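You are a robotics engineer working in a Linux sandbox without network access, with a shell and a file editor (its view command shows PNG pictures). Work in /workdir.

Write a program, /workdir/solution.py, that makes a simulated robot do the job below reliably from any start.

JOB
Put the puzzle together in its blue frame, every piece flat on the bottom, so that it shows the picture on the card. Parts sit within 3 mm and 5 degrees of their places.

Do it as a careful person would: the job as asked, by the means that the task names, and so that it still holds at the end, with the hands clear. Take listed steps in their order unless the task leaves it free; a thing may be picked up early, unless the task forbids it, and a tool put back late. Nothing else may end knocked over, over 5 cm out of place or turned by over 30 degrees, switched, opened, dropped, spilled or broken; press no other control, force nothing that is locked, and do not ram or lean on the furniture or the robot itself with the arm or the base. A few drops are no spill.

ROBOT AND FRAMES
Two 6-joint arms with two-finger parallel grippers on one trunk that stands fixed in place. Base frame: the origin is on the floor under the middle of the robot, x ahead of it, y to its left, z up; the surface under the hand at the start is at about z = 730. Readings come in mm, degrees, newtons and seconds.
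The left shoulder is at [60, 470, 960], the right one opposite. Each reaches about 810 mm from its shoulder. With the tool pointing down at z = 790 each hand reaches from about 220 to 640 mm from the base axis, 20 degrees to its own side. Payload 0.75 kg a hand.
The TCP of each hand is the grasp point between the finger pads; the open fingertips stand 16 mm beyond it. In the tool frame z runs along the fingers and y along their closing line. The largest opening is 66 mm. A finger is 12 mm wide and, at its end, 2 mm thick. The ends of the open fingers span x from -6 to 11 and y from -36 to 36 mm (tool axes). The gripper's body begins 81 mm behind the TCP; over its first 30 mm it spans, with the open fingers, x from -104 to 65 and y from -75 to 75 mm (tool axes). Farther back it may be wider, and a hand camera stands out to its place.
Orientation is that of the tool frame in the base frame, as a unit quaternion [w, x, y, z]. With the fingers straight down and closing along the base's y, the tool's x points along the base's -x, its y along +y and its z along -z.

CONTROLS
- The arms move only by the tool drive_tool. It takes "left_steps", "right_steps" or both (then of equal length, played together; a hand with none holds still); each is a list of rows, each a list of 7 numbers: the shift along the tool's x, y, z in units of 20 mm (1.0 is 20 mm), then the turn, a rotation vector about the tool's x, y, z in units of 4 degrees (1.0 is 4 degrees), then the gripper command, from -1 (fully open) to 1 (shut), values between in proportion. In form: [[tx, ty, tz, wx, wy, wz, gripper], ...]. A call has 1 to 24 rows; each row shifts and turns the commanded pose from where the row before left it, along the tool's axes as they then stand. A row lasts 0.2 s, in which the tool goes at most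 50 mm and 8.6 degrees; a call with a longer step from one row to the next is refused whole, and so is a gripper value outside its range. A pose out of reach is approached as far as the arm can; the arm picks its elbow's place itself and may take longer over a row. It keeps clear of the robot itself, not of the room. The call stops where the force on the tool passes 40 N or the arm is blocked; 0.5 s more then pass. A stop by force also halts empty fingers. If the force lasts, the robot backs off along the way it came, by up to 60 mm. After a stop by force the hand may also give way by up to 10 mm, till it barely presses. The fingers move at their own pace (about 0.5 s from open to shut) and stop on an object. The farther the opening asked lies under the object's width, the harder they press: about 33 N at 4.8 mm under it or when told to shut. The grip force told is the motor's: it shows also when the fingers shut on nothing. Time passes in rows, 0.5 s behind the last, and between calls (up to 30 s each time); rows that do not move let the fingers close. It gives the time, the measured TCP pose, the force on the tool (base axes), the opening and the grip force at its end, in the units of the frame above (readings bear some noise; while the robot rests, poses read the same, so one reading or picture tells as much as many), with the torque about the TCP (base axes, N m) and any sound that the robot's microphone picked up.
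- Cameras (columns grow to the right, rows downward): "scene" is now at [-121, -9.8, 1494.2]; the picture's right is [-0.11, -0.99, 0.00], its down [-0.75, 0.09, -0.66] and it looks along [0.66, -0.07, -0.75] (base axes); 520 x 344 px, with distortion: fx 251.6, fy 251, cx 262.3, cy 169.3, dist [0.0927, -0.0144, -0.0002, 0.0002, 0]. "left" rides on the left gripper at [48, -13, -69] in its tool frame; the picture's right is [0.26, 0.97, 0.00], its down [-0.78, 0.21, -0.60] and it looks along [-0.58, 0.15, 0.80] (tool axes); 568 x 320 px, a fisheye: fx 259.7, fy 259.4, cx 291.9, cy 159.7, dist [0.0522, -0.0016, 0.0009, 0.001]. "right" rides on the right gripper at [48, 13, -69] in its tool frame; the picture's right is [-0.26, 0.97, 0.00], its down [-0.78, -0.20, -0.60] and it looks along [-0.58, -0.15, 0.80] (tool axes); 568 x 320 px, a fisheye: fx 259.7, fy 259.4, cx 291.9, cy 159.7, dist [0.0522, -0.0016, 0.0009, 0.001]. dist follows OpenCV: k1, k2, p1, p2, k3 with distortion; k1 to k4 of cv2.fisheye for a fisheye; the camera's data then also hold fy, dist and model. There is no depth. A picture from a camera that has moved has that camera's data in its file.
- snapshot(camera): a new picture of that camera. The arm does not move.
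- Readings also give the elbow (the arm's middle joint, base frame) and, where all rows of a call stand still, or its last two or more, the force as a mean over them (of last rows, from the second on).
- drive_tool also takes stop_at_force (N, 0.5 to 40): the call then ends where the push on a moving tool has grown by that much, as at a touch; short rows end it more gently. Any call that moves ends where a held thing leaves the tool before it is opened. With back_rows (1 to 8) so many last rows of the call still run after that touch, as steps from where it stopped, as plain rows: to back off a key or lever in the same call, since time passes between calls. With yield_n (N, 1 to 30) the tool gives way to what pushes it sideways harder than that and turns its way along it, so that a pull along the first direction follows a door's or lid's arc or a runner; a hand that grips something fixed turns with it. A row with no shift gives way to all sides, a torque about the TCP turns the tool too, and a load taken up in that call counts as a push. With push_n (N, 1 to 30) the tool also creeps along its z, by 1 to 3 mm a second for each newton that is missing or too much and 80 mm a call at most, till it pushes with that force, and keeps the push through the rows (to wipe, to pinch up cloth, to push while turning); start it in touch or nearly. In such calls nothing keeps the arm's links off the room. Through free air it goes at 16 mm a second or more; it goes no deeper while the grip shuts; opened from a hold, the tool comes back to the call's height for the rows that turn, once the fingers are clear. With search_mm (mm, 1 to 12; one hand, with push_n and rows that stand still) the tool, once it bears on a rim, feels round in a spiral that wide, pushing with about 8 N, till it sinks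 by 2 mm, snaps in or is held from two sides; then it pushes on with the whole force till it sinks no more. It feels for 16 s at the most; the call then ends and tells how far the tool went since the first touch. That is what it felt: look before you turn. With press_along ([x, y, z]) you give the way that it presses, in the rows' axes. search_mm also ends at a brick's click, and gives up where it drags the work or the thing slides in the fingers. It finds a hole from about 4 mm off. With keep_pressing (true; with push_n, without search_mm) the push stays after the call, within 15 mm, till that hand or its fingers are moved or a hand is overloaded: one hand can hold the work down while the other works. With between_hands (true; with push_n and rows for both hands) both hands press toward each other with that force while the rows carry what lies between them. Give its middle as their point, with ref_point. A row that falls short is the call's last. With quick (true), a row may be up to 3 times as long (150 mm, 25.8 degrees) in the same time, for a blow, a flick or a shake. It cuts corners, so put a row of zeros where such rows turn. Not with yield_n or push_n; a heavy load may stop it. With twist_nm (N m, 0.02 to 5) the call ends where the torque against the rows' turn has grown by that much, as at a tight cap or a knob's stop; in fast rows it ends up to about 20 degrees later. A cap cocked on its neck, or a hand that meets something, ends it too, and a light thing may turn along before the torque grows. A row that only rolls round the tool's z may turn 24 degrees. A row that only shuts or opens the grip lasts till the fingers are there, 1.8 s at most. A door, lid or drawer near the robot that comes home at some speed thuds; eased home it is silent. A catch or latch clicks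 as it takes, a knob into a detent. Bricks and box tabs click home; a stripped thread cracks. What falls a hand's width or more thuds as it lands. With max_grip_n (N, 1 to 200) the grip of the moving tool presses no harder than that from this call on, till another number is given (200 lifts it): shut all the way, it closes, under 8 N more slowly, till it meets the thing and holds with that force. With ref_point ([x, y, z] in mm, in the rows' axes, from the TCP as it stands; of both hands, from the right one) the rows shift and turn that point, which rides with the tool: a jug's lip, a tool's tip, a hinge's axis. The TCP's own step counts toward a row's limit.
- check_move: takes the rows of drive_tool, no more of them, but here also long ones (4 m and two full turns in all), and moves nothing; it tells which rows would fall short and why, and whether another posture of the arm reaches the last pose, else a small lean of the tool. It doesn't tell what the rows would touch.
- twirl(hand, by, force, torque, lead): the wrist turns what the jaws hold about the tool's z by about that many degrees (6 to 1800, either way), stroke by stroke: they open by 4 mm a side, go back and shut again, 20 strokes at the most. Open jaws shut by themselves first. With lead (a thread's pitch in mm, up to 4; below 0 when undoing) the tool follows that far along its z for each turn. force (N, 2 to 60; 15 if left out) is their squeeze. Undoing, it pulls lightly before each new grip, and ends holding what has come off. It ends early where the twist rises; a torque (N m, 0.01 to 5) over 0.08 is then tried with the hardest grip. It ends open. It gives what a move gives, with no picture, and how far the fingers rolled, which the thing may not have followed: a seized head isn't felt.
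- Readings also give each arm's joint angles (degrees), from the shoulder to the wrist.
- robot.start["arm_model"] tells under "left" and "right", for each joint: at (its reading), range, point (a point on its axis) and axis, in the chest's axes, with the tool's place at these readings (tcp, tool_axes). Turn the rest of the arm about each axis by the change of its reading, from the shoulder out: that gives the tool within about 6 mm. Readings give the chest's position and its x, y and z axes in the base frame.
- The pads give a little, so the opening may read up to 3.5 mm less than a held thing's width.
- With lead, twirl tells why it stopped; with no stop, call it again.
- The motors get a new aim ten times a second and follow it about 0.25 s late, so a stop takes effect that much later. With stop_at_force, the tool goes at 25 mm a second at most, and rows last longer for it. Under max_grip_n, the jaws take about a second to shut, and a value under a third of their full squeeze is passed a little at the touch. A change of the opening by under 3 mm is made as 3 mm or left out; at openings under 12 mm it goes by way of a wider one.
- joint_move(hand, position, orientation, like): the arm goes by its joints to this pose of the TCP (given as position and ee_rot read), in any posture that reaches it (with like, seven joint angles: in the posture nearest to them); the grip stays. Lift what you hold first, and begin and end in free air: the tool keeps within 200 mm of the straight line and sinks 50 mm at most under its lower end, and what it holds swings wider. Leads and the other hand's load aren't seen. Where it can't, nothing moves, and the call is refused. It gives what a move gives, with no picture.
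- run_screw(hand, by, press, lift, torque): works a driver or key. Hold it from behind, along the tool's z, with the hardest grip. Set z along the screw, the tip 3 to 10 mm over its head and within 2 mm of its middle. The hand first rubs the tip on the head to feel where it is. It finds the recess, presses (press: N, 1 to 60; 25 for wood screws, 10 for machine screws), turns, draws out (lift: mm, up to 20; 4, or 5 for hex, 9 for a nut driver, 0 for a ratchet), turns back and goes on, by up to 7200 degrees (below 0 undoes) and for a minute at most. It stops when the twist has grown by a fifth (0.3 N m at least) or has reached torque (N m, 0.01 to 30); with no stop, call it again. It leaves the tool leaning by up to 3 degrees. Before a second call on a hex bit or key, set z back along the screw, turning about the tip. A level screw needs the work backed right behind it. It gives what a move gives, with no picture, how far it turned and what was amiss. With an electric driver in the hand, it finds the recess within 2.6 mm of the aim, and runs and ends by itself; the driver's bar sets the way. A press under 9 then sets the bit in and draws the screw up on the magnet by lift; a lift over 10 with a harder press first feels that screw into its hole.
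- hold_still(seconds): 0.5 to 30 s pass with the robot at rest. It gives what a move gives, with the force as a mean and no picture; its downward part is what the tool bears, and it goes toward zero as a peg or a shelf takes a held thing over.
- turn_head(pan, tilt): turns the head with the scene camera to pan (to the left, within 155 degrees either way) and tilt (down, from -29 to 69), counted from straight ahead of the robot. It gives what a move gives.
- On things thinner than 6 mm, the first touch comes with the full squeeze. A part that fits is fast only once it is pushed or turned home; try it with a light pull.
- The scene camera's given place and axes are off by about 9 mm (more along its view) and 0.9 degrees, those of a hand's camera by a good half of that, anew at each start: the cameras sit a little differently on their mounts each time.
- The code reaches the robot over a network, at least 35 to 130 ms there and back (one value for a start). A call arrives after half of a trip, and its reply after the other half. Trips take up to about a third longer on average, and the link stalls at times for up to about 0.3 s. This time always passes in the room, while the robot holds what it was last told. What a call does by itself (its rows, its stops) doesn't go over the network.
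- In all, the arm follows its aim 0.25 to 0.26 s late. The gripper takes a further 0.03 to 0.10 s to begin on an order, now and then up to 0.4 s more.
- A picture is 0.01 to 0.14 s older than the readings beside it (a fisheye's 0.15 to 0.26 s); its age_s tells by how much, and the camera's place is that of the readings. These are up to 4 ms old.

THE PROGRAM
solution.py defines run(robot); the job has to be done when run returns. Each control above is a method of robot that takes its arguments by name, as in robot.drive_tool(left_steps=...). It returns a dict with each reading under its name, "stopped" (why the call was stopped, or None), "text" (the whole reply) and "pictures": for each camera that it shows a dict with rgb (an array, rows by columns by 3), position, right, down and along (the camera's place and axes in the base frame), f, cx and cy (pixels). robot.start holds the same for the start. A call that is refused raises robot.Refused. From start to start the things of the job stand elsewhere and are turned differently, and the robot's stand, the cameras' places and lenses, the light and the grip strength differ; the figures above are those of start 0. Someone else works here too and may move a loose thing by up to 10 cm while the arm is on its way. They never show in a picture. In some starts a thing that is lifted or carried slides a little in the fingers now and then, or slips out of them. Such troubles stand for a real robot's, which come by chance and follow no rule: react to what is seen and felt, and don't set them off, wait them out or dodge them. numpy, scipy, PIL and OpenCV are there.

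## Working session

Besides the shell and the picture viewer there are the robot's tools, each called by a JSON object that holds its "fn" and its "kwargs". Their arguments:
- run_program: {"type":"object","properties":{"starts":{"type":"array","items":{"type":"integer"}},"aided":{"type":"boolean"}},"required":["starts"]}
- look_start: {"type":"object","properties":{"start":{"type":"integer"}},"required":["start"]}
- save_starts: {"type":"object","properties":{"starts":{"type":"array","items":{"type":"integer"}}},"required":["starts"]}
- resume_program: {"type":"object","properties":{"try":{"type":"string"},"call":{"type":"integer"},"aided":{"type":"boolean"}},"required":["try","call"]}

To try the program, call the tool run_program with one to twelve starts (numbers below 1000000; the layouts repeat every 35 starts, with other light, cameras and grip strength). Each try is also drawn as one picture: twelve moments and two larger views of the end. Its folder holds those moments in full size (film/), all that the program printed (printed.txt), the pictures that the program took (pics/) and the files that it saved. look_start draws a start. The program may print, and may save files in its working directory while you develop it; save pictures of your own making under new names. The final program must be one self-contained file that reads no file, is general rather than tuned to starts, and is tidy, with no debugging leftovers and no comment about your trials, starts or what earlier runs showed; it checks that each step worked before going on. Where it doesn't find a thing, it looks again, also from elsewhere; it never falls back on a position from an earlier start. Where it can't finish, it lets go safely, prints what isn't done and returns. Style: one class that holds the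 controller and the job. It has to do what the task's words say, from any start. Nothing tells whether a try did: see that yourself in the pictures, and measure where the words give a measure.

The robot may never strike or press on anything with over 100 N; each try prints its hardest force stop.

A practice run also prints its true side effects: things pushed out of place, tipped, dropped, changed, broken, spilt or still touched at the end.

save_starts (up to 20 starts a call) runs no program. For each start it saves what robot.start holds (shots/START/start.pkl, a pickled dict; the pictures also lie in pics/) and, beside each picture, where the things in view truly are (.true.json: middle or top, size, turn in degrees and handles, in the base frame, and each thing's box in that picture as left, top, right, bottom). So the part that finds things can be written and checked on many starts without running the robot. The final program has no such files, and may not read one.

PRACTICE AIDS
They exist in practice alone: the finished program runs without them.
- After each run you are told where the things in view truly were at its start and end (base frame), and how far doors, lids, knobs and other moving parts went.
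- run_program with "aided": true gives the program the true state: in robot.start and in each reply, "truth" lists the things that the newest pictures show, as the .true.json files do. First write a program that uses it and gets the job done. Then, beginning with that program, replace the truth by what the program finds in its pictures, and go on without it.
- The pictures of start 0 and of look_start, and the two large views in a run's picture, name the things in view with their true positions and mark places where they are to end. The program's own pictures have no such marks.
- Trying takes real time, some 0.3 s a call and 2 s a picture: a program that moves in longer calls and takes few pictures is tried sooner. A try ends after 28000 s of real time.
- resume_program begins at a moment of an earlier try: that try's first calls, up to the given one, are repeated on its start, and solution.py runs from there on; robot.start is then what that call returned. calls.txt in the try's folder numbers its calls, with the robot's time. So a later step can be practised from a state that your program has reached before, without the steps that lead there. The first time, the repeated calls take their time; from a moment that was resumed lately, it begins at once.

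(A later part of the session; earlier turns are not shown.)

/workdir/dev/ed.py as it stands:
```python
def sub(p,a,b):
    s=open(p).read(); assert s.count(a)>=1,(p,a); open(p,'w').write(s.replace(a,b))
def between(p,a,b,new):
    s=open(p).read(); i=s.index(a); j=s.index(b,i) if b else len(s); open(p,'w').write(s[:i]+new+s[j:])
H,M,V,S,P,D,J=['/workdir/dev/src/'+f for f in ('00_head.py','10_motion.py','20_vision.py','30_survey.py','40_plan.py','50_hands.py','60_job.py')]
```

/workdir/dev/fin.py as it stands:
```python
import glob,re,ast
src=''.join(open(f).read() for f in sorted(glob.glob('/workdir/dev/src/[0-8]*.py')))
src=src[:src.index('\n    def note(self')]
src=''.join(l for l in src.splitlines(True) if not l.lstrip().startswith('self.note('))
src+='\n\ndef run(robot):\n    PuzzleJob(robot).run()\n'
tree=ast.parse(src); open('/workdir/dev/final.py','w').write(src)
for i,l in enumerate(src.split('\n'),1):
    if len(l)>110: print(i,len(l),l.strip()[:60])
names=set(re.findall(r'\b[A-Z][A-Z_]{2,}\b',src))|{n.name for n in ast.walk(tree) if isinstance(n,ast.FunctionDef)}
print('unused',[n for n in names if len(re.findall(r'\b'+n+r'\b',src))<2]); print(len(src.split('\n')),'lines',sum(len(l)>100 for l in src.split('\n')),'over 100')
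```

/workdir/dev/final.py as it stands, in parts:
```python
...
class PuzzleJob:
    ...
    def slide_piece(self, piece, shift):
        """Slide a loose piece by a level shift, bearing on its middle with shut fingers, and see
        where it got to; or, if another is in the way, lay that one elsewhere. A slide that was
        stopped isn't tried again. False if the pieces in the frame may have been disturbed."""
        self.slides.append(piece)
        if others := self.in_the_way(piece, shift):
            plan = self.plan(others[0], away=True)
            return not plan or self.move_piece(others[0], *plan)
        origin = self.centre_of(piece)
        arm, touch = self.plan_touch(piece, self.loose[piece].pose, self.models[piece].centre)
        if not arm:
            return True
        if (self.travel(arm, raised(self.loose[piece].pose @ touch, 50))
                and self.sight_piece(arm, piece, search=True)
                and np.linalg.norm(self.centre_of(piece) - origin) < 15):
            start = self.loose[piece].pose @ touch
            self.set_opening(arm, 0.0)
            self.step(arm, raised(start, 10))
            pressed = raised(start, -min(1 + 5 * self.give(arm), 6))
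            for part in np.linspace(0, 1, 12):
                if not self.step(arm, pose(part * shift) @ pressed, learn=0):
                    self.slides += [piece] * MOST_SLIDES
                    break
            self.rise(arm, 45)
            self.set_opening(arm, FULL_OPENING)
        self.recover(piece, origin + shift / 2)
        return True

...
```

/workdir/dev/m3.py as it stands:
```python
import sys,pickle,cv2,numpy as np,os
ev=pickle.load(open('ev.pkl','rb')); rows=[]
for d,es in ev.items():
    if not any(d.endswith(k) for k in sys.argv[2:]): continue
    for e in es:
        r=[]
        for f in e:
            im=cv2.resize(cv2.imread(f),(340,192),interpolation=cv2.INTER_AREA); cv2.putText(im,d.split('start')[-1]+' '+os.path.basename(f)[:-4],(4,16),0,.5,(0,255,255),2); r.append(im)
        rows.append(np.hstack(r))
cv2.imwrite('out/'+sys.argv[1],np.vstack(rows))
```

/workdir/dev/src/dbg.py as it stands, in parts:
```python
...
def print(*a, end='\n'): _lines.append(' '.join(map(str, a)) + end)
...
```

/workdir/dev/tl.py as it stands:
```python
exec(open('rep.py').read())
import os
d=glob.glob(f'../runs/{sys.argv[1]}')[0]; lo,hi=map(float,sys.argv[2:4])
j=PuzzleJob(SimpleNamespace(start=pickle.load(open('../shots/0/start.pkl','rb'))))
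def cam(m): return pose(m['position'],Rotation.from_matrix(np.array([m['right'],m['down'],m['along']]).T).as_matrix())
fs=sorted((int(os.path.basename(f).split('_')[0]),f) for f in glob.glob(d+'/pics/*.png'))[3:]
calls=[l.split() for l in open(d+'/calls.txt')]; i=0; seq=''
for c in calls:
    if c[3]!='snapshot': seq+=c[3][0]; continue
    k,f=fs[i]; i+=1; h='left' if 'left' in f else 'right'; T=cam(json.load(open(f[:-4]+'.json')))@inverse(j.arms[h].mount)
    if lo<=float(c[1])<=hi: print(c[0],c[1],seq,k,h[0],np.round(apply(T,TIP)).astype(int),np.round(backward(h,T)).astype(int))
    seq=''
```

{"fn": "resume_program", "kwargs": {"try": "070_start188028", "call": 115}}

```text
start 188028: the program ran to its end; ended at 400 s after 192 calls; force stops 0; side effects: none; picture: runs/072_start188028/film.png
truly, at the start (base frame, mm): puzzle piece middle [269.0, 192.0, 747.0], turned 78.0 degrees; puzzle piece middle [275.0, 20.0, 747.0], turned 104.0 degrees; puzzle piece middle [397.0, -387.0, 747.0], turned -27.0 degrees; puzzle piece middle [534.0, -11.0, 747.0], turned 82.0 degrees; puzzle piece middle [552.0, -553.0, 745.0], turned 68.0 degrees; puzzle piece middle [275.0, -522.0, 747.0], turned -120.0 degrees; puzzle piece middle [467.0, 173.0, 747.0], turned -42.0 degrees; puzzle piece middle [399.0, -565.0, 744.0], turned 0.0 degrees; puzzle piece middle [581.0, 72.0, 743.0], turned -5.0 degrees; puzzle piece middle [347.0, 141.0, 747.0], turned -98.0 degrees; puzzle piece middle [494.0, -344.0, 747.0], turned 9.0 degrees; puzzle piece middle [307.0, -372.0, 747.0], turned -78.0 degrees; puzzle frame middle [380.0, -175.0, 745.0], turned -90.0 degrees; cream project board middle [380.0, -175.0, 737.0], turned -90.0 degrees
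truly, at the end (base frame, mm): puzzle piece middle [269.0, 192.0, 747.0], turned 78.0 degrees; puzzle piece middle [382.0, -99.0, 752.0], turned -90.0 degrees; puzzle piece middle [432.0, -105.0, 752.0], turned -90.0 degrees; puzzle piece middle [534.0, -11.0, 747.0], turned 82.0 degrees; puzzle piece middle [552.0, -554.0, 745.0], turned 68.0 degrees; puzzle piece middle [426.0, -149.0, 752.0], turned -90.0 degrees; puzzle piece middle [467.0, 173.0, 747.0], turned -42.0 degrees; puzzle piece middle [399.0, -565.0, 744.0], turned 0.0 degrees; puzzle piece middle [432.0, -200.0, 752.0], turned -91.0 degrees; puzzle piece middle [347.0, 141.0, 747.0], turned -98.0 degrees; puzzle piece middle [494.0, -344.0, 747.0], turned 9.0 degrees; puzzle piece middle [424.0, -249.0, 752.0], turned -90.0 degrees; harbour picture card middle [683.0, -279.0, 841.0], turned -85.0 degrees
226.5 HARD 10 inf 3.79 [-55.    95.26   0.  ]
226.5 == slide 10 left [674.1   42.96 751.41] [-55.    95.26   0.  ] 44.0
237.1   slid [ 2.13 -0.62  0.81]
238.4   slid [-4.26  6.56  0.93]
239.7   slid [-10.41  14.94   0.89]
240.8   slid [-15.84  23.39   0.74]
242.0   slid [-20.94  31.56   0.71]
243.3   slid [-25.66  41.08   0.7 ]
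244.5   slid [-29.37  49.17   0.69]
245.6   slid [-34.51  58.52   0.68]
246.8   slid [-39.56  65.98   0.7 ]
248.0   slid [-44.56  74.65   0.97]
249.3   slid [-49.89  83.32   0.95]
250.5   slid [-55.36  92.36   0.99]
254.3 RECOVER 10 [646.6   90.59 751.41]
257.7 == piece 10 left [1. 0.] 25.0 True [614.84 138.09 750.85]
294.3 == piece 10 right [-1. -0.] 10.0 False [378.24  19.22 758.84]
329.4 == piece 11 right [-0. -1.] 10.0 False [ 323.66 -368.09  757.19]
363.6 == piece 4 right [0. 1.] 0.0 False [285.2   21.31 755.52]
Not done: pieces [0, 1, 2, 3, 5, 6, 7] are not in their places.

placed 5 cpu 15 sim 400.0 calls 190
```

```bash
cd /workdir/dev; cp final_069.py ../solution.py
```

```text
(no output)
```

```bash
cd /workdir/dev; cat > /tmp/e.py <<'EOF'
from ed import *
sub(J,'''lay that one elsewhere. A slide that was
        stopped isn't tried again. False if the pieces in the frame may have been disturbed."""''','''lay that one elsewhere. False if the pieces
        in the frame may have been disturbed.

        A slide ends before the hand would brush anything; one that was stopped isn't tried again.
        """''')
EOF
python < /tmp/e.py; python fin.py; diff final_069.py final.py; cp final.py ../solution.py; cp final.py final_073.py; rm -rf src_073; cp -r src src_073; python -m py_compile ../solution.py
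cat > post.sh <<'EOF'
cd /workdir/dev; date; B=$(ls -d ../runs/*_start$1 | tail -1 | xargs basename | cut -c1-3); echo $B
sed -i -E "s#runs/[0-9]{3}_start#runs/${B}_start#" v1.py; python v1.py | tee out/v_$B.txt
for d in ../runs/${B}_*; do python tl.py $(basename $d) 0 9999 > out/tl_$(basename $d).txt; grep -q complete $d/printed.txt || cp -r $d/pics keep/$(basename $d); done
python m3.py last_$B.png $(ls -d ../runs/${B}_* | sed 's/.*start//')
EOF
python -c "
S=[]
for i,l in enumerate([8,12,21,5,17,15,1,2,3,9,11,16, 0,4,6,7,13,14,18,19,24,27,29,32]):
    b=200000+1000*i; S.append(b+(l-b)%35)
print(S[:12],S[12:])"
```

```text
unused ['__init__', 'BORDER_CONSTANT', 'INTER_LINEAR']
1946 lines 110 over 100
1271a1272,1286
>     def plan_stretch(self, piece):
>         """(arm, tool pose in the piece's axes) that just gets the fingertips onto a far piece: on its
>         near side, with the hand laid over sideways. (None, None) if neither arm can."""
>         model, place = self.models[piece], self.loose[piece].pose
>         spots = model.centre + grid(np.arange(-20, 21), np.arange(-20, 21), [0])
>         spots = spots[painted(cv2.erode(model.mask, np.ones((97, 97)), borderValue=0), spots) > 0]
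>         for lean, aside, roll, arm in itertools.product(range(32, 51, 2), (0, -12, 12), (90, -90),
>                                                         self.arms.values()):
>             outward = (model.centre - apply(inverse(place), SHOULDERS[arm.hand])) * (1, 1, 0)
>             rotation = upright(np.degrees(np.arctan2(outward[1], outward[0])) + aside, lean) @ turn("z", roll)
>             touch = pose(spots[(spots @ outward).argmin()] - rotation @ TIP, rotation)
>             if self.strain(arm.hand, place @ touch, margin=2.5) < np.inf and self.allowed(arm, place @ touch):
>                 return arm, touch
>         return None, None
> 
1836,1837c1851,1855
<         where it got to; or, if another is in the way, lay that one elsewhere. A slide that was
<         stopped isn't tried again. False if the pieces in the frame may have been disturbed."""
---
>         where it got to; or, if another is in the way, lay that one elsewhere. False if the pieces
>         in the frame may have been disturbed.
> 
>         A slide ends before the hand would brush anything; one that was stopped isn't tried again.
>         """
1844a1863,1864
>             arm, touch = self.plan_stretch(piece)
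>         if not arm:
1853a1874,1875
>                 if self.scrapes(apply(raised(pose(part * shift) @ start, 4), HAND_BODY)[4:]):
>                     break
[200033, 201017, 202006, 203005, 204032, 205010, 206011, 207027, 208008, 209029, 210011, 211031] [212030, 213014, 214031, 215012, 216033, 217014, 218033, 219014, 220034, 221017, 222034, 223017]
```

{"fn": "run_program", "kwargs": {"starts": [200033,201017,202006,203005,204032,205010,206011,207027,208008,209029,210011,211031]}}

```text
start 200033: the program ran to its end; ended at 714 s after 603 calls; force stops 0; side effects: none; picture: runs/073_start200033/film.png
truly, at the start (base frame, mm): puzzle piece middle [268.0, 193.0, 747.0], turned 78.0 degrees; puzzle piece middle [275.0, 20.0, 747.0], turned 104.0 degrees; puzzle piece middle [397.0, -387.0, 747.0], turned -27.0 degrees; puzzle piece middle [534.0, -11.0, 747.0], turned 82.0 degrees; puzzle piece middle [552.0, -553.0, 745.0], turned 68.0 degrees; puzzle piece middle [275.0, -522.0, 747.0], turned -120.0 degrees; puzzle piece middle [467.0, 173.0, 747.0], turned -42.0 degrees; puzzle piece middle [399.0, -565.0, 744.0], turned 0.0 degrees; puzzle piece middle [581.0, 72.0, 743.0], turned -5.0 degrees; puzzle piece middle [347.0, 141.0, 747.0], turned -98.0 degrees; puzzle piece middle [494.0, -344.0, 747.0], turned 9.0 degrees; puzzle piece middle [307.0, -371.0, 747.0], turned -78.0 degrees; puzzle frame middle [380.0, -175.0, 745.0], turned -90.0 degrees; cream project board middle [380.0, -175.0, 737.0], turned -90.0 degrees
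truly, at the end (base frame, mm): puzzle piece middle [329.0, -105.0, 752.0], turned -90.0 degrees; puzzle piece middle [380.0, -98.0, 752.0], turned -89.0 degrees; puzzle piece middle [431.0, -105.0, 752.0], turned -89.0 degrees; puzzle piece middle [336.0, -149.0, 752.0], turned -89.0 degrees; puzzle piece middle [380.0, -149.0, 752.0], turned -90.0 degrees; puzzle piece middle [425.0, -149.0, 752.0], turned -89.0 degrees; puzzle piece middle [330.0, -200.0, 752.0], turned -90.0 degrees; puzzle piece middle [380.0, -200.0, 752.0], turned -89.0 degrees; puzzle piece middle [431.0, -200.0, 752.0], turned -90.0 degrees; puzzle piece middle [336.0, -249.0, 752.0], turned -90.0 degrees; puzzle piece middle [381.0, -243.0, 752.0], turned -90.0 degrees; puzzle piece middle [425.0, -249.0, 752.0], turned -90.0 degrees; harbour picture card middle [683.0, -278.0, 841.0], turned -85.0 degrees
The puzzle is complete.

start 201017: the program ran to its end; ended at 710 s after 594 calls; force stops 0; side effects: none; picture: runs/073_start201017/film.png
truly, at the start (base frame, mm): puzzle piece middle [331.0, 212.0, 747.0], turned -24.0 degrees; puzzle piece middle [574.0, 5.0, 747.0], turned 18.0 degrees; puzzle piece middle [437.0, -269.0, 747.0], turned 7.0 degrees; puzzle piece middle [463.0, 113.0, 747.0], turned 20.0 degrees; puzzle piece middle [580.0, -510.0, 738.0], turned -170.0 degrees; puzzle piece middle [325.0, -392.0, 747.0], turned 1.0 degrees; puzzle piece middle [439.0, 325.0, 743.0], turned 102.0 degrees; puzzle piece middle [436.0, -419.0, 747.0], turned 124.0 degrees; puzzle piece middle [622.0, 268.0, 744.0], turned 1.0 degrees; puzzle piece middle [513.0, 221.0, 747.0], turned 47.0 degrees; puzzle piece middle [552.0, -277.0, 747.0], turned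 -45.0 degrees; puzzle piece middle [345.0, -300.0, 747.0], turned -163.0 degrees; puzzle frame middle [430.0, -75.0, 745.0], turned -90.0 degrees; cream project board middle [430.0, -75.0, 737.0], turned -90.0 degrees
truly, at the end (base frame, mm): puzzle piece middle [380.0, -4.0, 752.0], turned -90.0 degrees; puzzle piece middle [431.0, 3.0, 752.0], turned -90.0 degrees; puzzle piece middle [482.0, -4.0, 752.0], turned -90.0 degrees; puzzle piece middle [387.0, -47.0, 752.0], turned -90.0 degrees; puzzle piece middle [431.0, -47.0, 752.0], turned -90.0 degrees; puzzle piece middle [475.0, -48.0, 752.0], turned -90.0 degrees; puzzle piece middle [380.0, -98.0, 752.0], turned -90.0 degrees; puzzle piece middle [431.0, -98.0, 752.0], turned -90.0 degrees; puzzle piece middle [482.0, -99.0, 752.0], turned -90.0 degrees; puzzle piece middle [386.0, -148.0, 752.0], turned -91.0 degrees; puzzle piece middle [431.0, -141.0, 752.0], turned -90.0 degrees; puzzle piece middle [475.0, -148.0, 752.0], turned -91.0 degrees; box of coloured card middle [295.0, -880.0, 769.0], turned 180.0 degrees
The puzzle is complete.

start 202006: the program ran to its end; ended at 822 s after 689 calls; force stops 0; side effects: none; picture: runs/073_start202006/film.png
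truly, at the start (base frame, mm): puzzle piece middle [332.0, 136.0, 747.0], turned 6.0 degrees; puzzle piece middle [328.0, 40.0, 747.0], turned 68.0 degrees; puzzle piece middle [441.0, -405.0, 747.0], turned -2.0 degrees; puzzle piece middle [414.0, 185.0, 747.0], turned -153.0 degrees; puzzle piece middle [579.0, -603.0, 738.0], turned 60.0 degrees; puzzle piece middle [356.0, -582.0, 738.0], turned 124.0 degrees; puzzle piece middle [603.0, 182.0, 746.0], turned -13.0 degrees; puzzle piece middle [448.0, -573.0, 743.0], turned -7.0 degrees; puzzle piece middle [630.0, 90.0, 738.0], turned 102.0 degrees; puzzle piece middle [434.0, 64.0, 747.0], turned 133.0 degrees; puzzle piece middle [540.0, -342.0, 747.0], turned -163.0 degrees; puzzle piece middle [336.0, -354.0, 747.0], turned 83.0 degrees; puzzle frame middle [430.0, -175.0, 745.0], turned -90.0 degrees; cream project board middle [430.0, -175.0, 737.0], turned -90.0 degrees
truly, at the end (base frame, mm): puzzle piece middle [380.0, -104.0, 752.0], turned -90.0 degrees; puzzle piece middle [430.0, -97.0, 752.0], turned -90.0 degrees; puzzle piece middle [481.0, -104.0, 752.0], turned -90.0 degrees; puzzle piece middle [387.0, -147.0, 752.0], turned -90.0 degrees; puzzle piece middle [431.0, -147.0, 752.0], turned -90.0 degrees; puzzle piece middle [475.0, -147.0, 752.0], turned -90.0 degrees; puzzle piece middle [380.0, -198.0, 752.0], turned -90.0 degrees; puzzle piece middle [431.0, -198.0, 752.0], turned -90.0 degrees; puzzle piece middle [482.0, -198.0, 752.0], turned -90.0 degrees; puzzle piece middle [387.0, -247.0, 752.0], turned -90.0 degrees; puzzle piece middle [430.0, -241.0, 752.0], turned -91.0 degrees; puzzle piece middle [475.0, -248.0, 752.0], turned -90.0 degrees
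The puzzle is complete.

start 203005: the program ran to its end; ended at 770 s after 665 calls; force stops 0; side effects: none; picture: runs/073_start203005/film.png
truly, at the start (base frame, mm): puzzle piece middle [382.0, 186.0, 747.0], turned 6.0 degrees; puzzle piece middle [375.0, 70.0, 747.0], turned 104.0 degrees; puzzle piece middle [476.0, -333.0, 747.0], turned 43.0 degrees; puzzle piece middle [603.0, 282.0, 738.0], turned -121.0 degrees; puzzle piece middle [634.0, -451.0, 747.0], turned -27.0 degrees; puzzle piece middle [391.0, -529.0, 738.0], turned -146.0 degrees; puzzle piece middle [449.0, 272.0, 743.0], turned 100.0 degrees; puzzle piece middle [494.0, -504.0, 745.0], turned -176.0 degrees; puzzle piece middle [566.0, 182.0, 747.0], turned 26.0 degrees; puzzle piece middle [539.0, 83.0, 747.0], turned -44.0 degrees; puzzle piece middle [630.0, -263.0, 747.0], turned -15.0 degrees; puzzle piece middle [381.0, -321.0, 747.0], turned 79.0 degrees; puzzle frame middle [480.0, -125.0, 745.0], turned -90.0 degrees; cream project board middle [480.0, -125.0, 737.0], turned -90.0 degrees
truly, at the end (base frame, mm): puzzle piece middle [430.0, -55.0, 752.0], turned -90.0 degrees; puzzle piece middle [481.0, -49.0, 752.0], turned -90.0 degrees; puzzle piece middle [531.0, -56.0, 752.0], turned -90.0 degrees; puzzle piece middle [436.0, -99.0, 752.0], turned -90.0 degrees; puzzle piece middle [480.0, -99.0, 752.0], turned -90.0 degrees; puzzle piece middle [524.0, -99.0, 752.0], turned -90.0 degrees; puzzle piece middle [429.0, -150.0, 752.0], turned -90.0 degrees; puzzle piece middle [480.0, -150.0, 752.0], turned -90.0 degrees; puzzle piece middle [531.0, -151.0, 752.0], turned -90.0 degrees; puzzle piece middle [436.0, -199.0, 752.0], turned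 -90.0 degrees; puzzle piece middle [480.0, -193.0, 752.0], turned -91.0 degrees; puzzle piece middle [524.0, -200.0, 752.0], turned -90.0 degrees
The puzzle is complete.

start 204032: the program ran to its end; ended at 588 s after 547 calls; force stops 0; side effects: none; picture: runs/073_start204032/film.png
truly, at the start (base frame, mm): puzzle piece middle [232.0, 236.0, 747.0], turned 6.0 degrees; puzzle piece middle [225.0, 120.0, 747.0], turned 104.0 degrees; puzzle piece middle [357.0, -268.0, 747.0], turned 81.0 degrees; puzzle piece middle [406.0, 127.0, 747.0], turned -74.0 degrees; puzzle piece middle [512.0, -434.0, 744.0], turned 73.0 degrees; puzzle piece middle [308.0, -471.0, 743.0], turned -136.0 degrees; puzzle piece middle [480.0, 115.0, 747.0], turned -91.0 degrees; puzzle piece middle [330.0, -385.0, 747.0], turned 99.0 degrees; puzzle piece middle [521.0, 198.0, 744.0], turned -175.0 degrees; puzzle piece middle [303.0, 338.0, 738.0], turned -47.0 degrees; puzzle piece middle [468.0, -303.0, 747.0], turned -60.0 degrees; puzzle piece middle [261.0, -303.0, 747.0], turned -135.0 degrees; box of coloured card middle [195.0, -880.0, 769.0], turned -180.0 degrees
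truly, at the end (base frame, mm): puzzle piece middle [280.0, -4.0, 752.0], turned -90.0 degrees; puzzle piece middle [331.0, 3.0, 752.0], turned -90.0 degrees; puzzle piece middle [382.0, -4.0, 752.0], turned -90.0 degrees; puzzle piece middle [287.0, -47.0, 752.0], turned -91.0 degrees; puzzle piece middle [331.0, -48.0, 752.0], turned -90.0 degrees; puzzle piece middle [375.0, -48.0, 752.0], turned -90.0 degrees; puzzle piece middle [280.0, -98.0, 752.0], turned -90.0 degrees; puzzle piece middle [331.0, -98.0, 752.0], turned -91.0 degrees; puzzle piece middle [382.0, -99.0, 752.0], turned -90.0 degrees; puzzle piece middle [286.0, -148.0, 752.0], turned -91.0 degrees; puzzle piece middle [330.0, -142.0, 752.0], turned -90.0 degrees; puzzle piece middle [375.0, -149.0, 752.0], turned -91.0 degrees
The puzzle is complete.

start 205010: the program ran to its end; ended at 724 s after 616 calls; force stops 0; side effects: none; picture: runs/073_start205010/film.png
truly, at the start (base frame, mm): puzzle piece middle [332.0, 86.0, 747.0], turned 6.0 degrees; puzzle piece middle [325.0, -30.0, 747.0], turned 104.0 degrees; puzzle piece middle [466.0, -421.0, 747.0], turned 37.0 degrees; puzzle piece middle [568.0, -19.0, 747.0], turned -105.0 degrees; puzzle piece middle [579.0, -591.0, 747.0], turned 154.0 degrees; puzzle piece middle [318.0, -611.0, 744.0], turned 147.0 degrees; puzzle piece middle [458.0, 206.0, 738.0], turned 34.0 degrees; puzzle piece middle [452.0, -685.0, 738.0], turned 113.0 degrees; puzzle piece middle [531.0, 106.0, 747.0], turned -101.0 degrees; puzzle piece middle [453.0, -46.0, 747.0], turned 27.0 degrees; puzzle piece middle [559.0, -477.0, 747.0], turned -127.0 degrees; puzzle piece middle [361.0, -451.0, 747.0], turned -29.0 degrees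; puzzle frame middle [430.0, -225.0, 745.0], turned -90.0 degrees; cream project board middle [430.0, -225.0, 737.0], turned -90.0 degrees
truly, at the end (base frame, mm): puzzle piece middle [380.0, -154.0, 752.0], turned -90.0 degrees; puzzle piece middle [431.0, -148.0, 752.0], turned -90.0 degrees; puzzle piece middle [482.0, -155.0, 752.0], turned -90.0 degrees; puzzle piece middle [387.0, -198.0, 752.0], turned -90.0 degrees; puzzle piece middle [431.0, -198.0, 752.0], turned -90.0 degrees; puzzle piece middle [475.0, -198.0, 752.0], turned -90.0 degrees; puzzle piece middle [380.0, -249.0, 752.0], turned -90.0 degrees; puzzle piece middle [431.0, -249.0, 752.0], turned -90.0 degrees; puzzle piece middle [482.0, -249.0, 752.0], turned -90.0 degrees; puzzle piece middle [387.0, -298.0, 752.0], turned -90.0 degrees; puzzle piece middle [431.0, -292.0, 752.0], turned -90.0 degrees; puzzle piece middle [474.0, -299.0, 752.0], turned -91.0 degrees; puzzle frame middle [430.0, -225.0, 745.0], turned -90.0 degrees; cream project board middle [430.0, -225.0, 737.0], turned -90.0 degrees
The puzzle is complete.

start 206011: the program ran to its end; ended at 749 s after 650 calls; force stops 0; side effects: none; picture: runs/073_start206011/film.png
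truly, at the start (base frame, mm): puzzle piece middle [476.0, -12.0, 747.0], turned -20.0 degrees; puzzle piece middle [225.0, 70.0, 747.0], turned 104.0 degrees; puzzle piece middle [481.0, -268.0, 747.0], turned -6.0 degrees; puzzle piece middle [482.0, 95.0, 747.0], turned 102.0 degrees; puzzle piece middle [476.0, -466.0, 747.0], turned -97.0 degrees; puzzle piece middle [218.0, -477.0, 747.0], turned 85.0 degrees; puzzle piece middle [245.0, 208.0, 747.0], turned -35.0 degrees; puzzle piece middle [293.0, -577.0, 738.0], turned -74.0 degrees; puzzle piece middle [343.0, 162.0, 747.0], turned -123.0 degrees; puzzle piece middle [330.0, 63.0, 747.0], turned 179.0 degrees; puzzle piece middle [476.0, -168.0, 747.0], turned 24.0 degrees; puzzle piece middle [363.0, -329.0, 747.0], turned 63.0 degrees; puzzle frame middle [330.0, -125.0, 745.0], turned -90.0 degrees; cream project board middle [330.0, -125.0, 737.0], turned -90.0 degrees
truly, at the end (base frame, mm): puzzle piece middle [279.0, -55.0, 752.0], turned -90.0 degrees; puzzle piece middle [329.0, -48.0, 752.0], turned -90.0 degrees; puzzle piece middle [380.0, -55.0, 752.0], turned -89.0 degrees; puzzle piece middle [286.0, -99.0, 752.0], turned -90.0 degrees; puzzle piece middle [330.0, -99.0, 752.0], turned -89.0 degrees; puzzle piece middle [374.0, -98.0, 752.0], turned -90.0 degrees; puzzle piece middle [280.0, -150.0, 752.0], turned -89.0 degrees; puzzle piece middle [330.0, -149.0, 752.0], turned -90.0 degrees; puzzle piece middle [381.0, -149.0, 752.0], turned -90.0 degrees; puzzle piece middle [287.0, -199.0, 752.0], turned -89.0 degrees; puzzle piece middle [331.0, -192.0, 752.0], turned -90.0 degrees; puzzle piece middle [375.0, -199.0, 752.0], turned -90.0 degrees
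The puzzle is complete.

start 207027: the program ran to its end; ended at 687 s after 596 calls; force stops 0; side effects: none; picture: runs/073_start207027/film.png
truly, at the start (base frame, mm): puzzle piece middle [273.0, 158.0, 747.0], turned -80.0 degrees; puzzle piece middle [270.0, 46.0, 747.0], turned -176.0 degrees; puzzle piece middle [387.0, -369.0, 747.0], turned 7.0 degrees; puzzle piece middle [518.0, -4.0, 747.0], turned 56.0 degrees; puzzle piece middle [485.0, -453.0, 747.0], turned -96.0 degrees; puzzle piece middle [368.0, -481.0, 747.0], turned 56.0 degrees; puzzle piece middle [364.0, 103.0, 747.0], turned 61.0 degrees; puzzle piece middle [337.0, -579.0, 738.0], turned 89.0 degrees; puzzle piece middle [346.0, 282.0, 738.0], turned -119.0 degrees; puzzle piece middle [566.0, 148.0, 744.0], turned 46.0 degrees; puzzle piece middle [541.0, -312.0, 747.0], turned 173.0 degrees; puzzle piece middle [289.0, -338.0, 747.0], turned 0.0 degrees; puzzle frame middle [380.0, -175.0, 745.0], turned -90.0 degrees; cream project board middle [380.0, -175.0, 737.0], turned -90.0 degrees
truly, at the end (base frame, mm): puzzle piece middle [330.0, -104.0, 752.0], turned -90.0 degrees; puzzle piece middle [380.0, -98.0, 752.0], turned -90.0 degrees; puzzle piece middle [432.0, -104.0, 752.0], turned -90.0 degrees; puzzle piece middle [337.0, -148.0, 752.0], turned -90.0 degrees; puzzle piece middle [381.0, -148.0, 752.0], turned -90.0 degrees; puzzle piece middle [425.0, -148.0, 752.0], turned -90.0 degrees; puzzle piece middle [330.0, -199.0, 752.0], turned -90.0 degrees; puzzle piece middle [381.0, -199.0, 752.0], turned -90.0 degrees; puzzle piece middle [432.0, -199.0, 752.0], turned -90.0 degrees; puzzle piece middle [337.0, -248.0, 752.0], turned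 -90.0 degrees; puzzle piece middle [381.0, -242.0, 752.0], turned -90.0 degrees; puzzle piece middle [425.0, -249.0, 752.0], turned -91.0 degrees
The puzzle is complete.

start 208008: the program ran to its end; ended at 733 s after 604 calls; force stops 0; side effects: none; picture: runs/073_start208008/film.png
truly, at the start (base frame, mm): puzzle piece middle [304.0, 100.0, 747.0], turned -83.0 degrees; puzzle piece middle [592.0, -198.0, 747.0], turned -51.0 degrees; puzzle piece middle [455.0, -400.0, 747.0], turned 122.0 degrees; puzzle piece middle [419.0, 180.0, 738.0], turned 142.0 degrees; puzzle piece middle [448.0, -677.0, 738.0], turned -147.0 degrees; puzzle piece middle [337.0, -586.0, 747.0], turned 95.0 degrees; puzzle piece middle [618.0, 187.0, 738.0], turned 36.0 degrees; puzzle piece middle [587.0, -538.0, 747.0], turned 11.0 degrees; puzzle piece middle [527.0, -26.0, 747.0], turned 18.0 degrees; puzzle piece middle [396.0, -25.0, 747.0], turned -70.0 degrees; puzzle piece middle [535.0, -414.0, 747.0], turned -94.0 degrees; puzzle piece middle [352.0, -399.0, 747.0], turned -20.0 degrees; box of coloured card middle [295.0, -1030.0, 769.0], turned 180.0 degrees
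truly, at the end (base frame, mm): puzzle piece middle [380.0, -154.0, 752.0], turned -90.0 degrees; puzzle piece middle [431.0, -147.0, 752.0], turned -90.0 degrees; puzzle piece middle [482.0, -154.0, 752.0], turned -90.0 degrees; puzzle piece middle [387.0, -197.0, 752.0], turned -90.0 degrees; puzzle piece middle [431.0, -197.0, 752.0], turned -90.0 degrees; puzzle piece middle [475.0, -198.0, 752.0], turned -90.0 degrees; puzzle piece middle [380.0, -249.0, 752.0], turned -90.0 degrees; puzzle piece middle [431.0, -248.0, 752.0], turned -89.0 degrees; puzzle piece middle [482.0, -248.0, 752.0], turned -90.0 degrees; puzzle piece middle [388.0, -298.0, 752.0], turned -90.0 degrees; puzzle piece middle [431.0, -292.0, 752.0], turned -89.0 degrees; puzzle piece middle [476.0, -298.0, 752.0], turned -90.0 degrees; puzzle frame middle [431.0, -224.0, 745.0], turned -90.0 degrees; cream project board middle [430.0, -225.0, 737.0], turned -90.0 degrees
The puzzle is complete.

start 209029: the program ran to its end; ended at 736 s after 628 calls; force stops 0; side effects: none; picture: runs/073_start209029/film.png
truly, at the start (base frame, mm): puzzle piece middle [325.0, 65.0, 747.0], turned 142.0 degrees; puzzle piece middle [325.0, -30.0, 747.0], turned 104.0 degrees; puzzle piece middle [444.0, -400.0, 747.0], turned -148.0 degrees; puzzle piece middle [537.0, -49.0, 747.0], turned -57.0 degrees; puzzle piece middle [398.0, -670.0, 738.0], turned 149.0 degrees; puzzle piece middle [304.0, -582.0, 747.0], turned -180.0 degrees; puzzle piece middle [505.0, 210.0, 738.0], turned -165.0 degrees; puzzle piece middle [549.0, -676.0, 738.0], turned -85.0 degrees; puzzle piece middle [628.0, 80.0, 743.0], turned -15.0 degrees; puzzle piece middle [426.0, 53.0,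 747.0], turned -117.0 degrees; puzzle piece middle [597.0, -481.0, 747.0], turned -68.0 degrees; puzzle piece middle [371.0, -486.0, 747.0], turned 90.0 degrees; puzzle frame middle [430.0, -225.0, 745.0], turned -90.0 degrees; cream project board middle [430.0, -225.0, 737.0], turned -90.0 degrees
truly, at the end (base frame, mm): puzzle piece middle [380.0, -154.0, 752.0], turned -90.0 degrees; puzzle piece middle [431.0, -148.0, 752.0], turned -90.0 degrees; puzzle piece middle [482.0, -155.0, 752.0], turned -90.0 degrees; puzzle piece middle [387.0, -198.0, 752.0], turned -90.0 degrees; puzzle piece middle [431.0, -198.0, 752.0], turned -89.0 degrees; puzzle piece middle [475.0, -198.0, 752.0], turned -90.0 degrees; puzzle piece middle [380.0, -249.0, 752.0], turned -90.0 degrees; puzzle piece middle [431.0, -249.0, 752.0], turned -90.0 degrees; puzzle piece middle [482.0, -249.0, 752.0], turned -90.0 degrees; puzzle piece middle [386.0, -298.0, 752.0], turned -90.0 degrees; puzzle piece middle [431.0, -292.0, 752.0], turned -91.0 degrees; puzzle piece middle [475.0, -299.0, 752.0], turned -90.0 degrees; puzzle frame middle [430.0, -225.0, 745.0], turned -90.0 degrees; cream project board middle [430.0, -225.0, 737.0], turned -90.0 degrees
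The puzzle is complete.

start 210011: the program ran to its end; ended at 684 s after 565 calls; force stops 0; side effects: none; picture: runs/073_start210011/film.png
truly, at the start (base frame, mm): puzzle piece middle [279.0, 179.0, 747.0], turned -20.0 degrees; puzzle piece middle [278.0, 47.0, 747.0], turned 110.0 degrees; puzzle piece middle [387.0, -369.0, 747.0], turned 7.0 degrees; puzzle piece middle [516.0, 22.0, 747.0], turned -14.0 degrees; puzzle piece middle [471.0, -541.0, 747.0], turned 144.0 degrees; puzzle piece middle [349.0, -581.0, 742.0], turned -14.0 degrees; puzzle piece middle [414.0, 278.0, 738.0], turned -97.0 degrees; puzzle piece middle [309.0, -486.0, 747.0], turned -180.0 degrees; puzzle piece middle [495.0, 157.0, 747.0], turned -44.0 degrees; puzzle piece middle [380.0, 13.0, 747.0], turned 179.0 degrees; puzzle piece middle [460.0, -390.0, 747.0], turned 88.0 degrees; puzzle piece middle [281.0, -371.0, 747.0], turned 79.0 degrees; puzzle frame middle [380.0, -175.0, 745.0], turned -90.0 degrees; cream project board middle [380.0, -175.0, 737.0], turned -90.0 degrees; harbour picture card middle [673.0, -289.0, 841.0], turned -84.0 degrees
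truly, at the end (base frame, mm): puzzle piece middle [330.0, -104.0, 752.0], turned -90.0 degrees; puzzle piece middle [381.0, -98.0, 752.0], turned -90.0 degrees; puzzle piece middle [432.0, -105.0, 752.0], turned -90.0 degrees; puzzle piece middle [337.0, -148.0, 752.0], turned -90.0 degrees; puzzle piece middle [381.0, -148.0, 752.0], turned -90.0 degrees; puzzle piece middle [425.0, -148.0, 752.0], turned -90.0 degrees; puzzle piece middle [330.0, -198.0, 752.0], turned -90.0 degrees; puzzle piece middle [381.0, -199.0, 752.0], turned -91.0 degrees; puzzle piece middle [432.0, -199.0, 752.0], turned -90.0 degrees; puzzle piece middle [336.0, -248.0, 752.0], turned -91.0 degrees; puzzle piece middle [380.0, -242.0, 752.0], turned -90.0 degrees; puzzle piece middle [425.0, -249.0, 752.0], turned -91.0 degrees; harbour picture card middle [673.0, -289.0, 841.0], turned -84.0 degrees
The puzzle is complete.

start 211031: the program ran to its end; ended at 661 s after 606 calls; force stops 0; side effects: none; picture: runs/073_start211031/film.png
truly, at the start (base frame, mm): puzzle piece middle [312.0, 179.0, 747.0], turned -39.0 degrees; puzzle piece middle [325.0, 70.0, 747.0], turned 104.0 degrees; puzzle piece middle [570.0, -152.0, 747.0], turned 1.0 degrees; puzzle piece middle [570.0, 48.0, 747.0], turned 45.0 degrees; puzzle piece middle [577.0, -472.0, 747.0], turned -174.0 degrees; puzzle piece middle [361.0, -461.0, 747.0], turned 92.0 degrees; puzzle piece middle [498.0, 162.0, 747.0], turned 52.0 degrees; puzzle piece middle [444.0, -477.0, 747.0], turned -179.0 degrees; puzzle piece middle [588.0, 193.0, 747.0], turned -113.0 degrees; puzzle piece middle [424.0, 75.0, 747.0], turned -87.0 degrees; puzzle piece middle [516.0, -358.0, 747.0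], turned -6.0 degrees; puzzle piece middle [416.0, -389.0, 747.0], turned 86.0 degrees; puzzle frame middle [430.0, -125.0, 745.0], turned -90.0 degrees; cream project board middle [430.0, -125.0, 737.0], turned -90.0 degrees; harbour picture card middle [724.0, -81.0, 841.0], turned -88.0 degrees
truly, at the end (base frame, mm): puzzle piece middle [380.0, -54.0, 752.0], turned -90.0 degrees; puzzle piece middle [430.0, -48.0, 752.0], turned -90.0 degrees; puzzle piece middle [481.0, -55.0, 752.0], turned -90.0 degrees; puzzle piece middle [387.0, -98.0, 752.0], turned -90.0 degrees; puzzle piece middle [430.0, -98.0, 752.0], turned -90.0 degrees; puzzle piece middle [475.0, -99.0, 752.0], turned -91.0 degrees; puzzle piece middle [380.0, -149.0, 752.0], turned -90.0 degrees; puzzle piece middle [431.0, -149.0, 752.0], turned -91.0 degrees; puzzle piece middle [481.0, -150.0, 752.0], turned -90.0 degrees; puzzle piece middle [386.0, -198.0, 752.0], turned -91.0 degrees; puzzle piece middle [430.0, -192.0, 752.0], turned -91.0 degrees; puzzle piece middle [474.0, -199.0, 752.0], turned -91.0 degrees
The puzzle is complete.
```

```bash
bash /workdir/dev/post.sh 200033
```

```text
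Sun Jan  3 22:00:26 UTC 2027
073
200033 0.6mm 0.7deg searches 0 | 201017 1.1mm 0.8deg searches 0 | 202006 1.4mm 1.0deg searches 3 | 203005 0.6mm 0.9deg searches 0 | 204032 1.2mm 1.1deg searches 0 | 205010 1.2mm 0.9deg searches 0 | 206011 1.3mm 0.7deg searches 0 | 207027 1.3mm 0.7deg searches 0 | 208008 1.3mm 0.6deg searches 0 | 209029 1.2mm 0.8deg searches 1 | 210011 1.2mm 1.1deg searches 1 | 211031 1.2mm 0.7deg searches 0 | 
```

```bash
cd /workdir; cmp dev/final_073.py solution.py && echo same; wc solution.py; ls -la dev/out/last_073.png dev/out/tl_073_*; ls runs | tail -20
```

```text
same
  1945  12345 104073 solution.py
-rw-r--r-- 1 agent agent 1884087 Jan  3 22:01 dev/out/last_073.png
-rw-r--r-- 1 agent agent   15154 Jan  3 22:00 dev/out/tl_073_start200033.txt
-rw-r--r-- 1 agent agent   15305 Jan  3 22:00 dev/out/tl_073_start201017.txt
-rw-r--r-- 1 agent agent   17018 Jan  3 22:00 dev/out/tl_073_start202006.txt
-rw-r--r-- 1 agent agent   17160 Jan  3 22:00 dev/out/tl_073_start203005.txt
-rw-r--r-- 1 agent agent   14091 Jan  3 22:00 dev/out/tl_073_start204032.txt
-rw-r--r-- 1 agent agent   16098 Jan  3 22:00 dev/out/tl_073_start205010.txt
-rw-r--r-- 1 agent agent   16707 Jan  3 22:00 dev/out/tl_073_start206011.txt
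-rw-r--r-- 1 agent agent   14813 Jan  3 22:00 dev/out/tl_073_start207027.txt
-rw-r--r-- 1 agent agent   16602 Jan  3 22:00 dev/out/tl_073_start208008.txt
-rw-r--r-- 1 agent agent   16202 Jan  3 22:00 dev/out/tl_073_start209029.txt
-rw-r--r-- 1 agent agent   14500 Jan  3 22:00 dev/out/tl_073_start210011.txt
-rw-r--r-- 1 agent agent   15652 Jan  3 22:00 dev/out/tl_073_start211031.txt
070_start193023
070_start194015
070_start195007
070_start196034
070_start197026
070_start198018
070_start199010
072_start188028
073_start200033
073_start201017
073_start202006
073_start203005
073_start204032
073_start205010
073_start206011
073_start207027
073_start208008
073_start209029
073_start210011
073_start211031
```

View /workdir/dev/out/last_073.png

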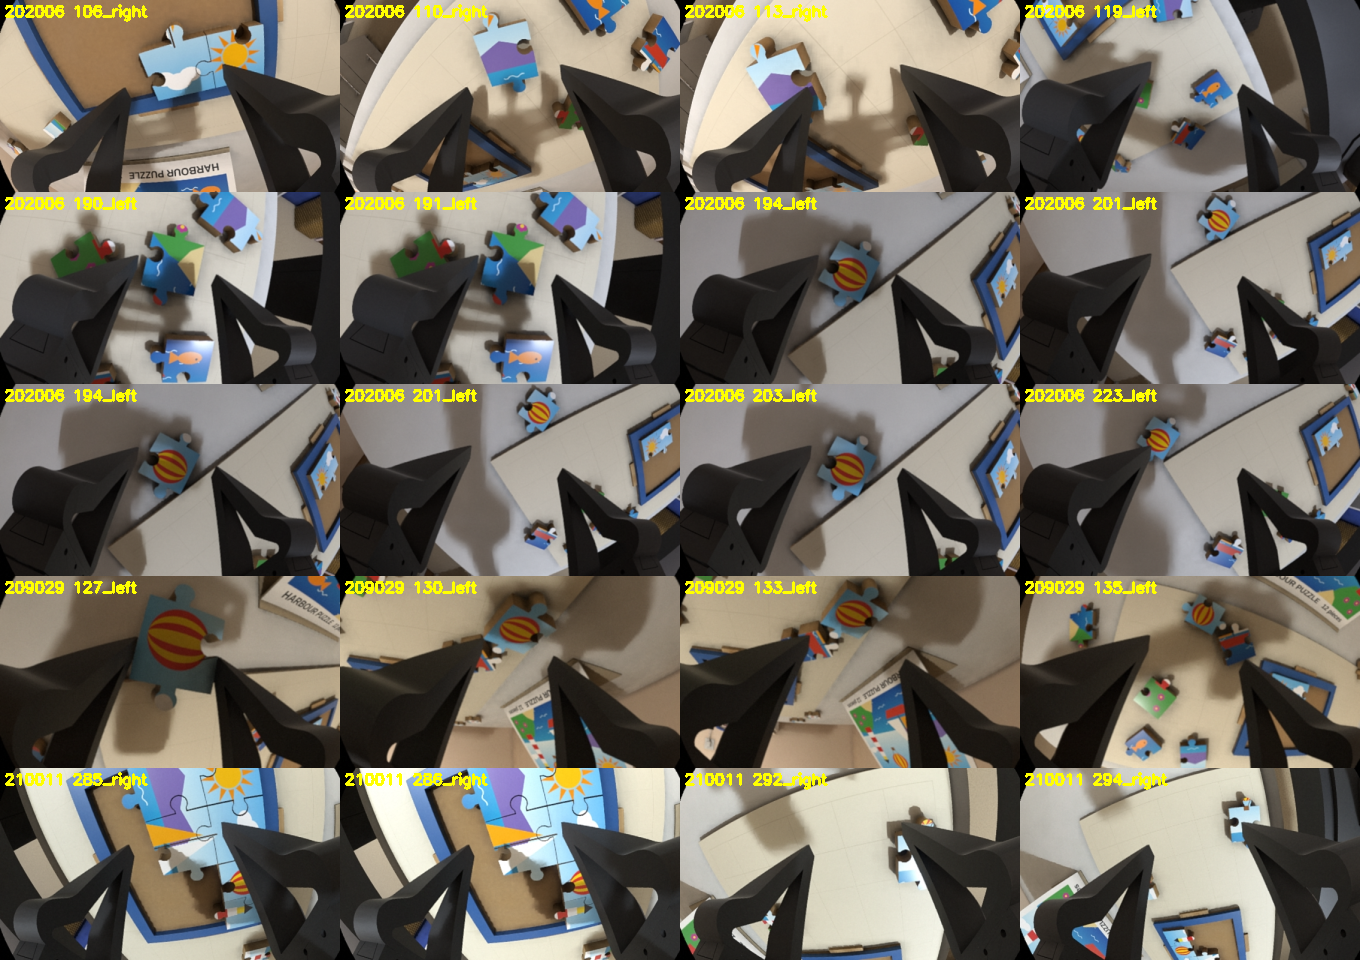

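```bash
cd /workdir; for s in 209029; do echo == $s; cat runs/073_start$s/printed.txt | head -30; sed -n 118,140p runs/073_start$s/calls.txt | cut -c1-260; done; head -c 1500 dev/out/tl_073_start209029.txt; cat dev/post.sh
```

```text
== 209029
The puzzle is complete.
118 160.2 s drive_tool
119 160.3 s snapshot
120 162.2 s drive_tool
121 162.3 s snapshot
122 163.5 s drive_tool
123 163.6 s snapshot
124 164.6 s drive_tool
125 164.6 s snapshot
126 166.3 s drive_tool
127 167.7 s drive_tool
128 167.8 s snapshot
129 172.4 s drive_tool
130 172.5 s snapshot
131 173.7 s drive_tool
132 174.7 s drive_tool
133 175.8 s drive_tool
134 177.2 s drive_tool
135 177.3 s snapshot
136 177.8 s snapshot
137 178.9 s drive_tool
138 184.3 s drive_tool
139 185.7 s drive_tool
140 185.7 s snapshot
5 7.9 dddd 6 r [ 397 -195 1052] [31 17 67 15 99 79]
7 12.0 d 9 r [ 368 -268 1015] [ 27 -18 122  14  46 155]
9 16.2 d 11 r [ 477 -288 1006] [ 11  30  60  27 105  58]
12 25.7 dd 15 r [ 351 -211 1009] [  54   -8  112  -26   59 -119]
14 27.8 d 18 r [ 490 -214 1011] [  30   29   55    1   95 -152]
17 35.6 dd 22 l [ 411  -30 1037] [ -44   26   69  -43   55 -117]
19 37.2 d 24 l [414  22 992] [-37  21  92 -68  48 -87]
21 42.6 d 27 l [299  76 971] [-52  19  80 -14  80 -94]
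23 45.2 d 29 l [420 134 972] [ -38   20   79  -11   73 -126]
25 47.0 d 31 l [562 128 958] [ -25   45   41  -26   81 -115]
28 54.0 dd 35 r [ 578 -208  975] [  29   35   53   -6   77 -154]
30 57.1 d 38 r [ 570 -501  966] [   0   22   76   -9   70 -135]
33 62.4 dd 42 r [ 446 -394  803] [ 12  26 103  -1  58 -22]
35 64.3 d 44 r [ 445 -396  765] [ 12  31 103  -3  54 -20]
37 65.6 d 46 r [ 445 -397  750] [ 12  33 103  -3  52 -20]
40 68.7 dd 50 r [ 444 -398  782] [ 12  29 103  -3  56 -20]
42 71.8 d 52 r [ 477 -155  793] [ 40  48  64  -7  73 -49]
44 73.1 d 54 r [ 481 -153  784] [ 39  48  66  -4  69 -52]
46 74.6 d 57 r [ 481 -151  773] [ 39  49  66  -3  67 -52]
48 76.9 d 59 r [ 479 -150  764] [ 39  49  67  -3  66 -52]
50 78.3 d 61 r [ 479 -150  761] [ 39  50  66  -3  67 -52]
52 79.4 d 63 r [ 480 -150  760] [ 39  50  66  -3  66 -52]
54 80.5 d 66 r [ 480 -150  760] [ 39  50  66  -3  66 -52]
57 83.2 dd 69 r [ 479 -150  791] [ 39  48  64  -3  71 -52]
58 83.5  70 r [ 479 -150  791] [ 39  48  64  -3  71 -52]
63 91.7 cddd 76 r [ 303 cd /workdir/dev; date; B=$(ls -d ../runs/*_start$1 | tail -1 | xargs basename | cut -c1-3); echo $B
sed -i -E "s#runs/[0-9]{3}_start#runs/${B}_start#" v1.py; python v1.py | tee out/v_$B.txt
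for d in ../runs/${B}_*; do python tl.py $(basename $d) 0 9999 > out/tl_$(basename $d).txt; grep -q complete $d/printed.txt || cp -r $d/pics keep/$(basename $d); done
python m3.py last_$B.png $(ls -d ../runs/${B}_* | sed 's/.*start//')
```

```bash
cd /workdir; echo == 202006; cat runs/073_start202006/printed.txt | head -30; sed -n 104,122p runs/073_start202006/calls.txt | cut -c1-220;  echo ...; sed -n 188,226p runs/073_start202006/calls.txt | cut -c1-220; echo == 210011;  cat runs/073_start210011/printed.txt | head; sed -n 284,298p runs/073_start210011/calls.txt | cut -c1-220; ls runs/073_start209029 runs/073_start209029/pics | head -20
```

```text
== 202006
The puzzle is complete.
104 140.0 s drive_tool
105 140.1 s snapshot
106 141.1 s drive_tool
107 141.2 s snapshot
108 142.2 s drive_tool
109 142.3 s snapshot
110 143.8 s drive_tool
111 143.9 s snapshot
112 145.1 s drive_tool
113 145.2 s snapshot
114 146.4 s drive_tool
115 146.5 s snapshot
116 147.8 s drive_tool
117 147.9 s snapshot
118 149.1 s drive_tool
119 149.2 s snapshot
120 150.4 s drive_tool
121 150.5 s snapshot
122 151.8 s drive_tool
...
188 238.7 s drive_tool
189 240.1 s drive_tool
190 241.5 s drive_tool
191 243.1 s drive_tool
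192 243.2 s snapshot
193 246.5 s drive_tool
194 246.6 s check_move
195 247.8 s drive_tool
196 252.2 s drive_tool
197 252.3 s snapshot
198 254.3 s drive_tool
199 254.4 s snapshot
200 255.6 s drive_tool
201 255.7 s snapshot
202 256.8 s drive_tool
203 256.9 s snapshot
204 258.6 s drive_tool
205 260.0 s drive_tool
206 260.1 s snapshot
207 265.5 s drive_tool
208 267.9 s drive_tool
209 268.1 s snapshot
210 269.3 s drive_tool
211 269.4 s snapshot
212 270.7 s drive_tool
213 270.8 s snapshot
214 271.8 s drive_tool
215 271.9 s snapshot
216 272.9 s drive_tool
217 273.0 s snapshot
218 274.7 s drive_tool
219 274.8 s snapshot
220 278.1 s drive_tool
221 278.2 s snapshot
222 279.2 s drive_tool
223 279.3 s snapshot
224 280.9 s drive_tool
225 281.1 s snapshot
226 282.1 s drive_tool
== 210011
The puzzle is complete.
284 334.7 s snapshot
285 338.1 s drive_tool
286 338.3 s snapshot
287 339.8 s drive_tool
288 339.9 s snapshot
289 341.1 s drive_tool
290 341.2 s snapshot
291 342.3 s drive_tool
292 342.5 s snapshot
293 343.6 s drive_tool
294 345.0 s drive_tool
295 345.2 s snapshot
296 345.6 s snapshot
297 347.4 s drive_tool
298 351.3 s drive_tool
runs/073_start209029:
calls.txt
film
film.png
pics
printed.txt
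solution.py

runs/073_start209029/pics:
000_left.json
000_left.png
000_right.json
000_right.png
000_scene.json
000_scene.png
006_right.json
006_right.png
009_right.json
009_right.png
011_right.json
```

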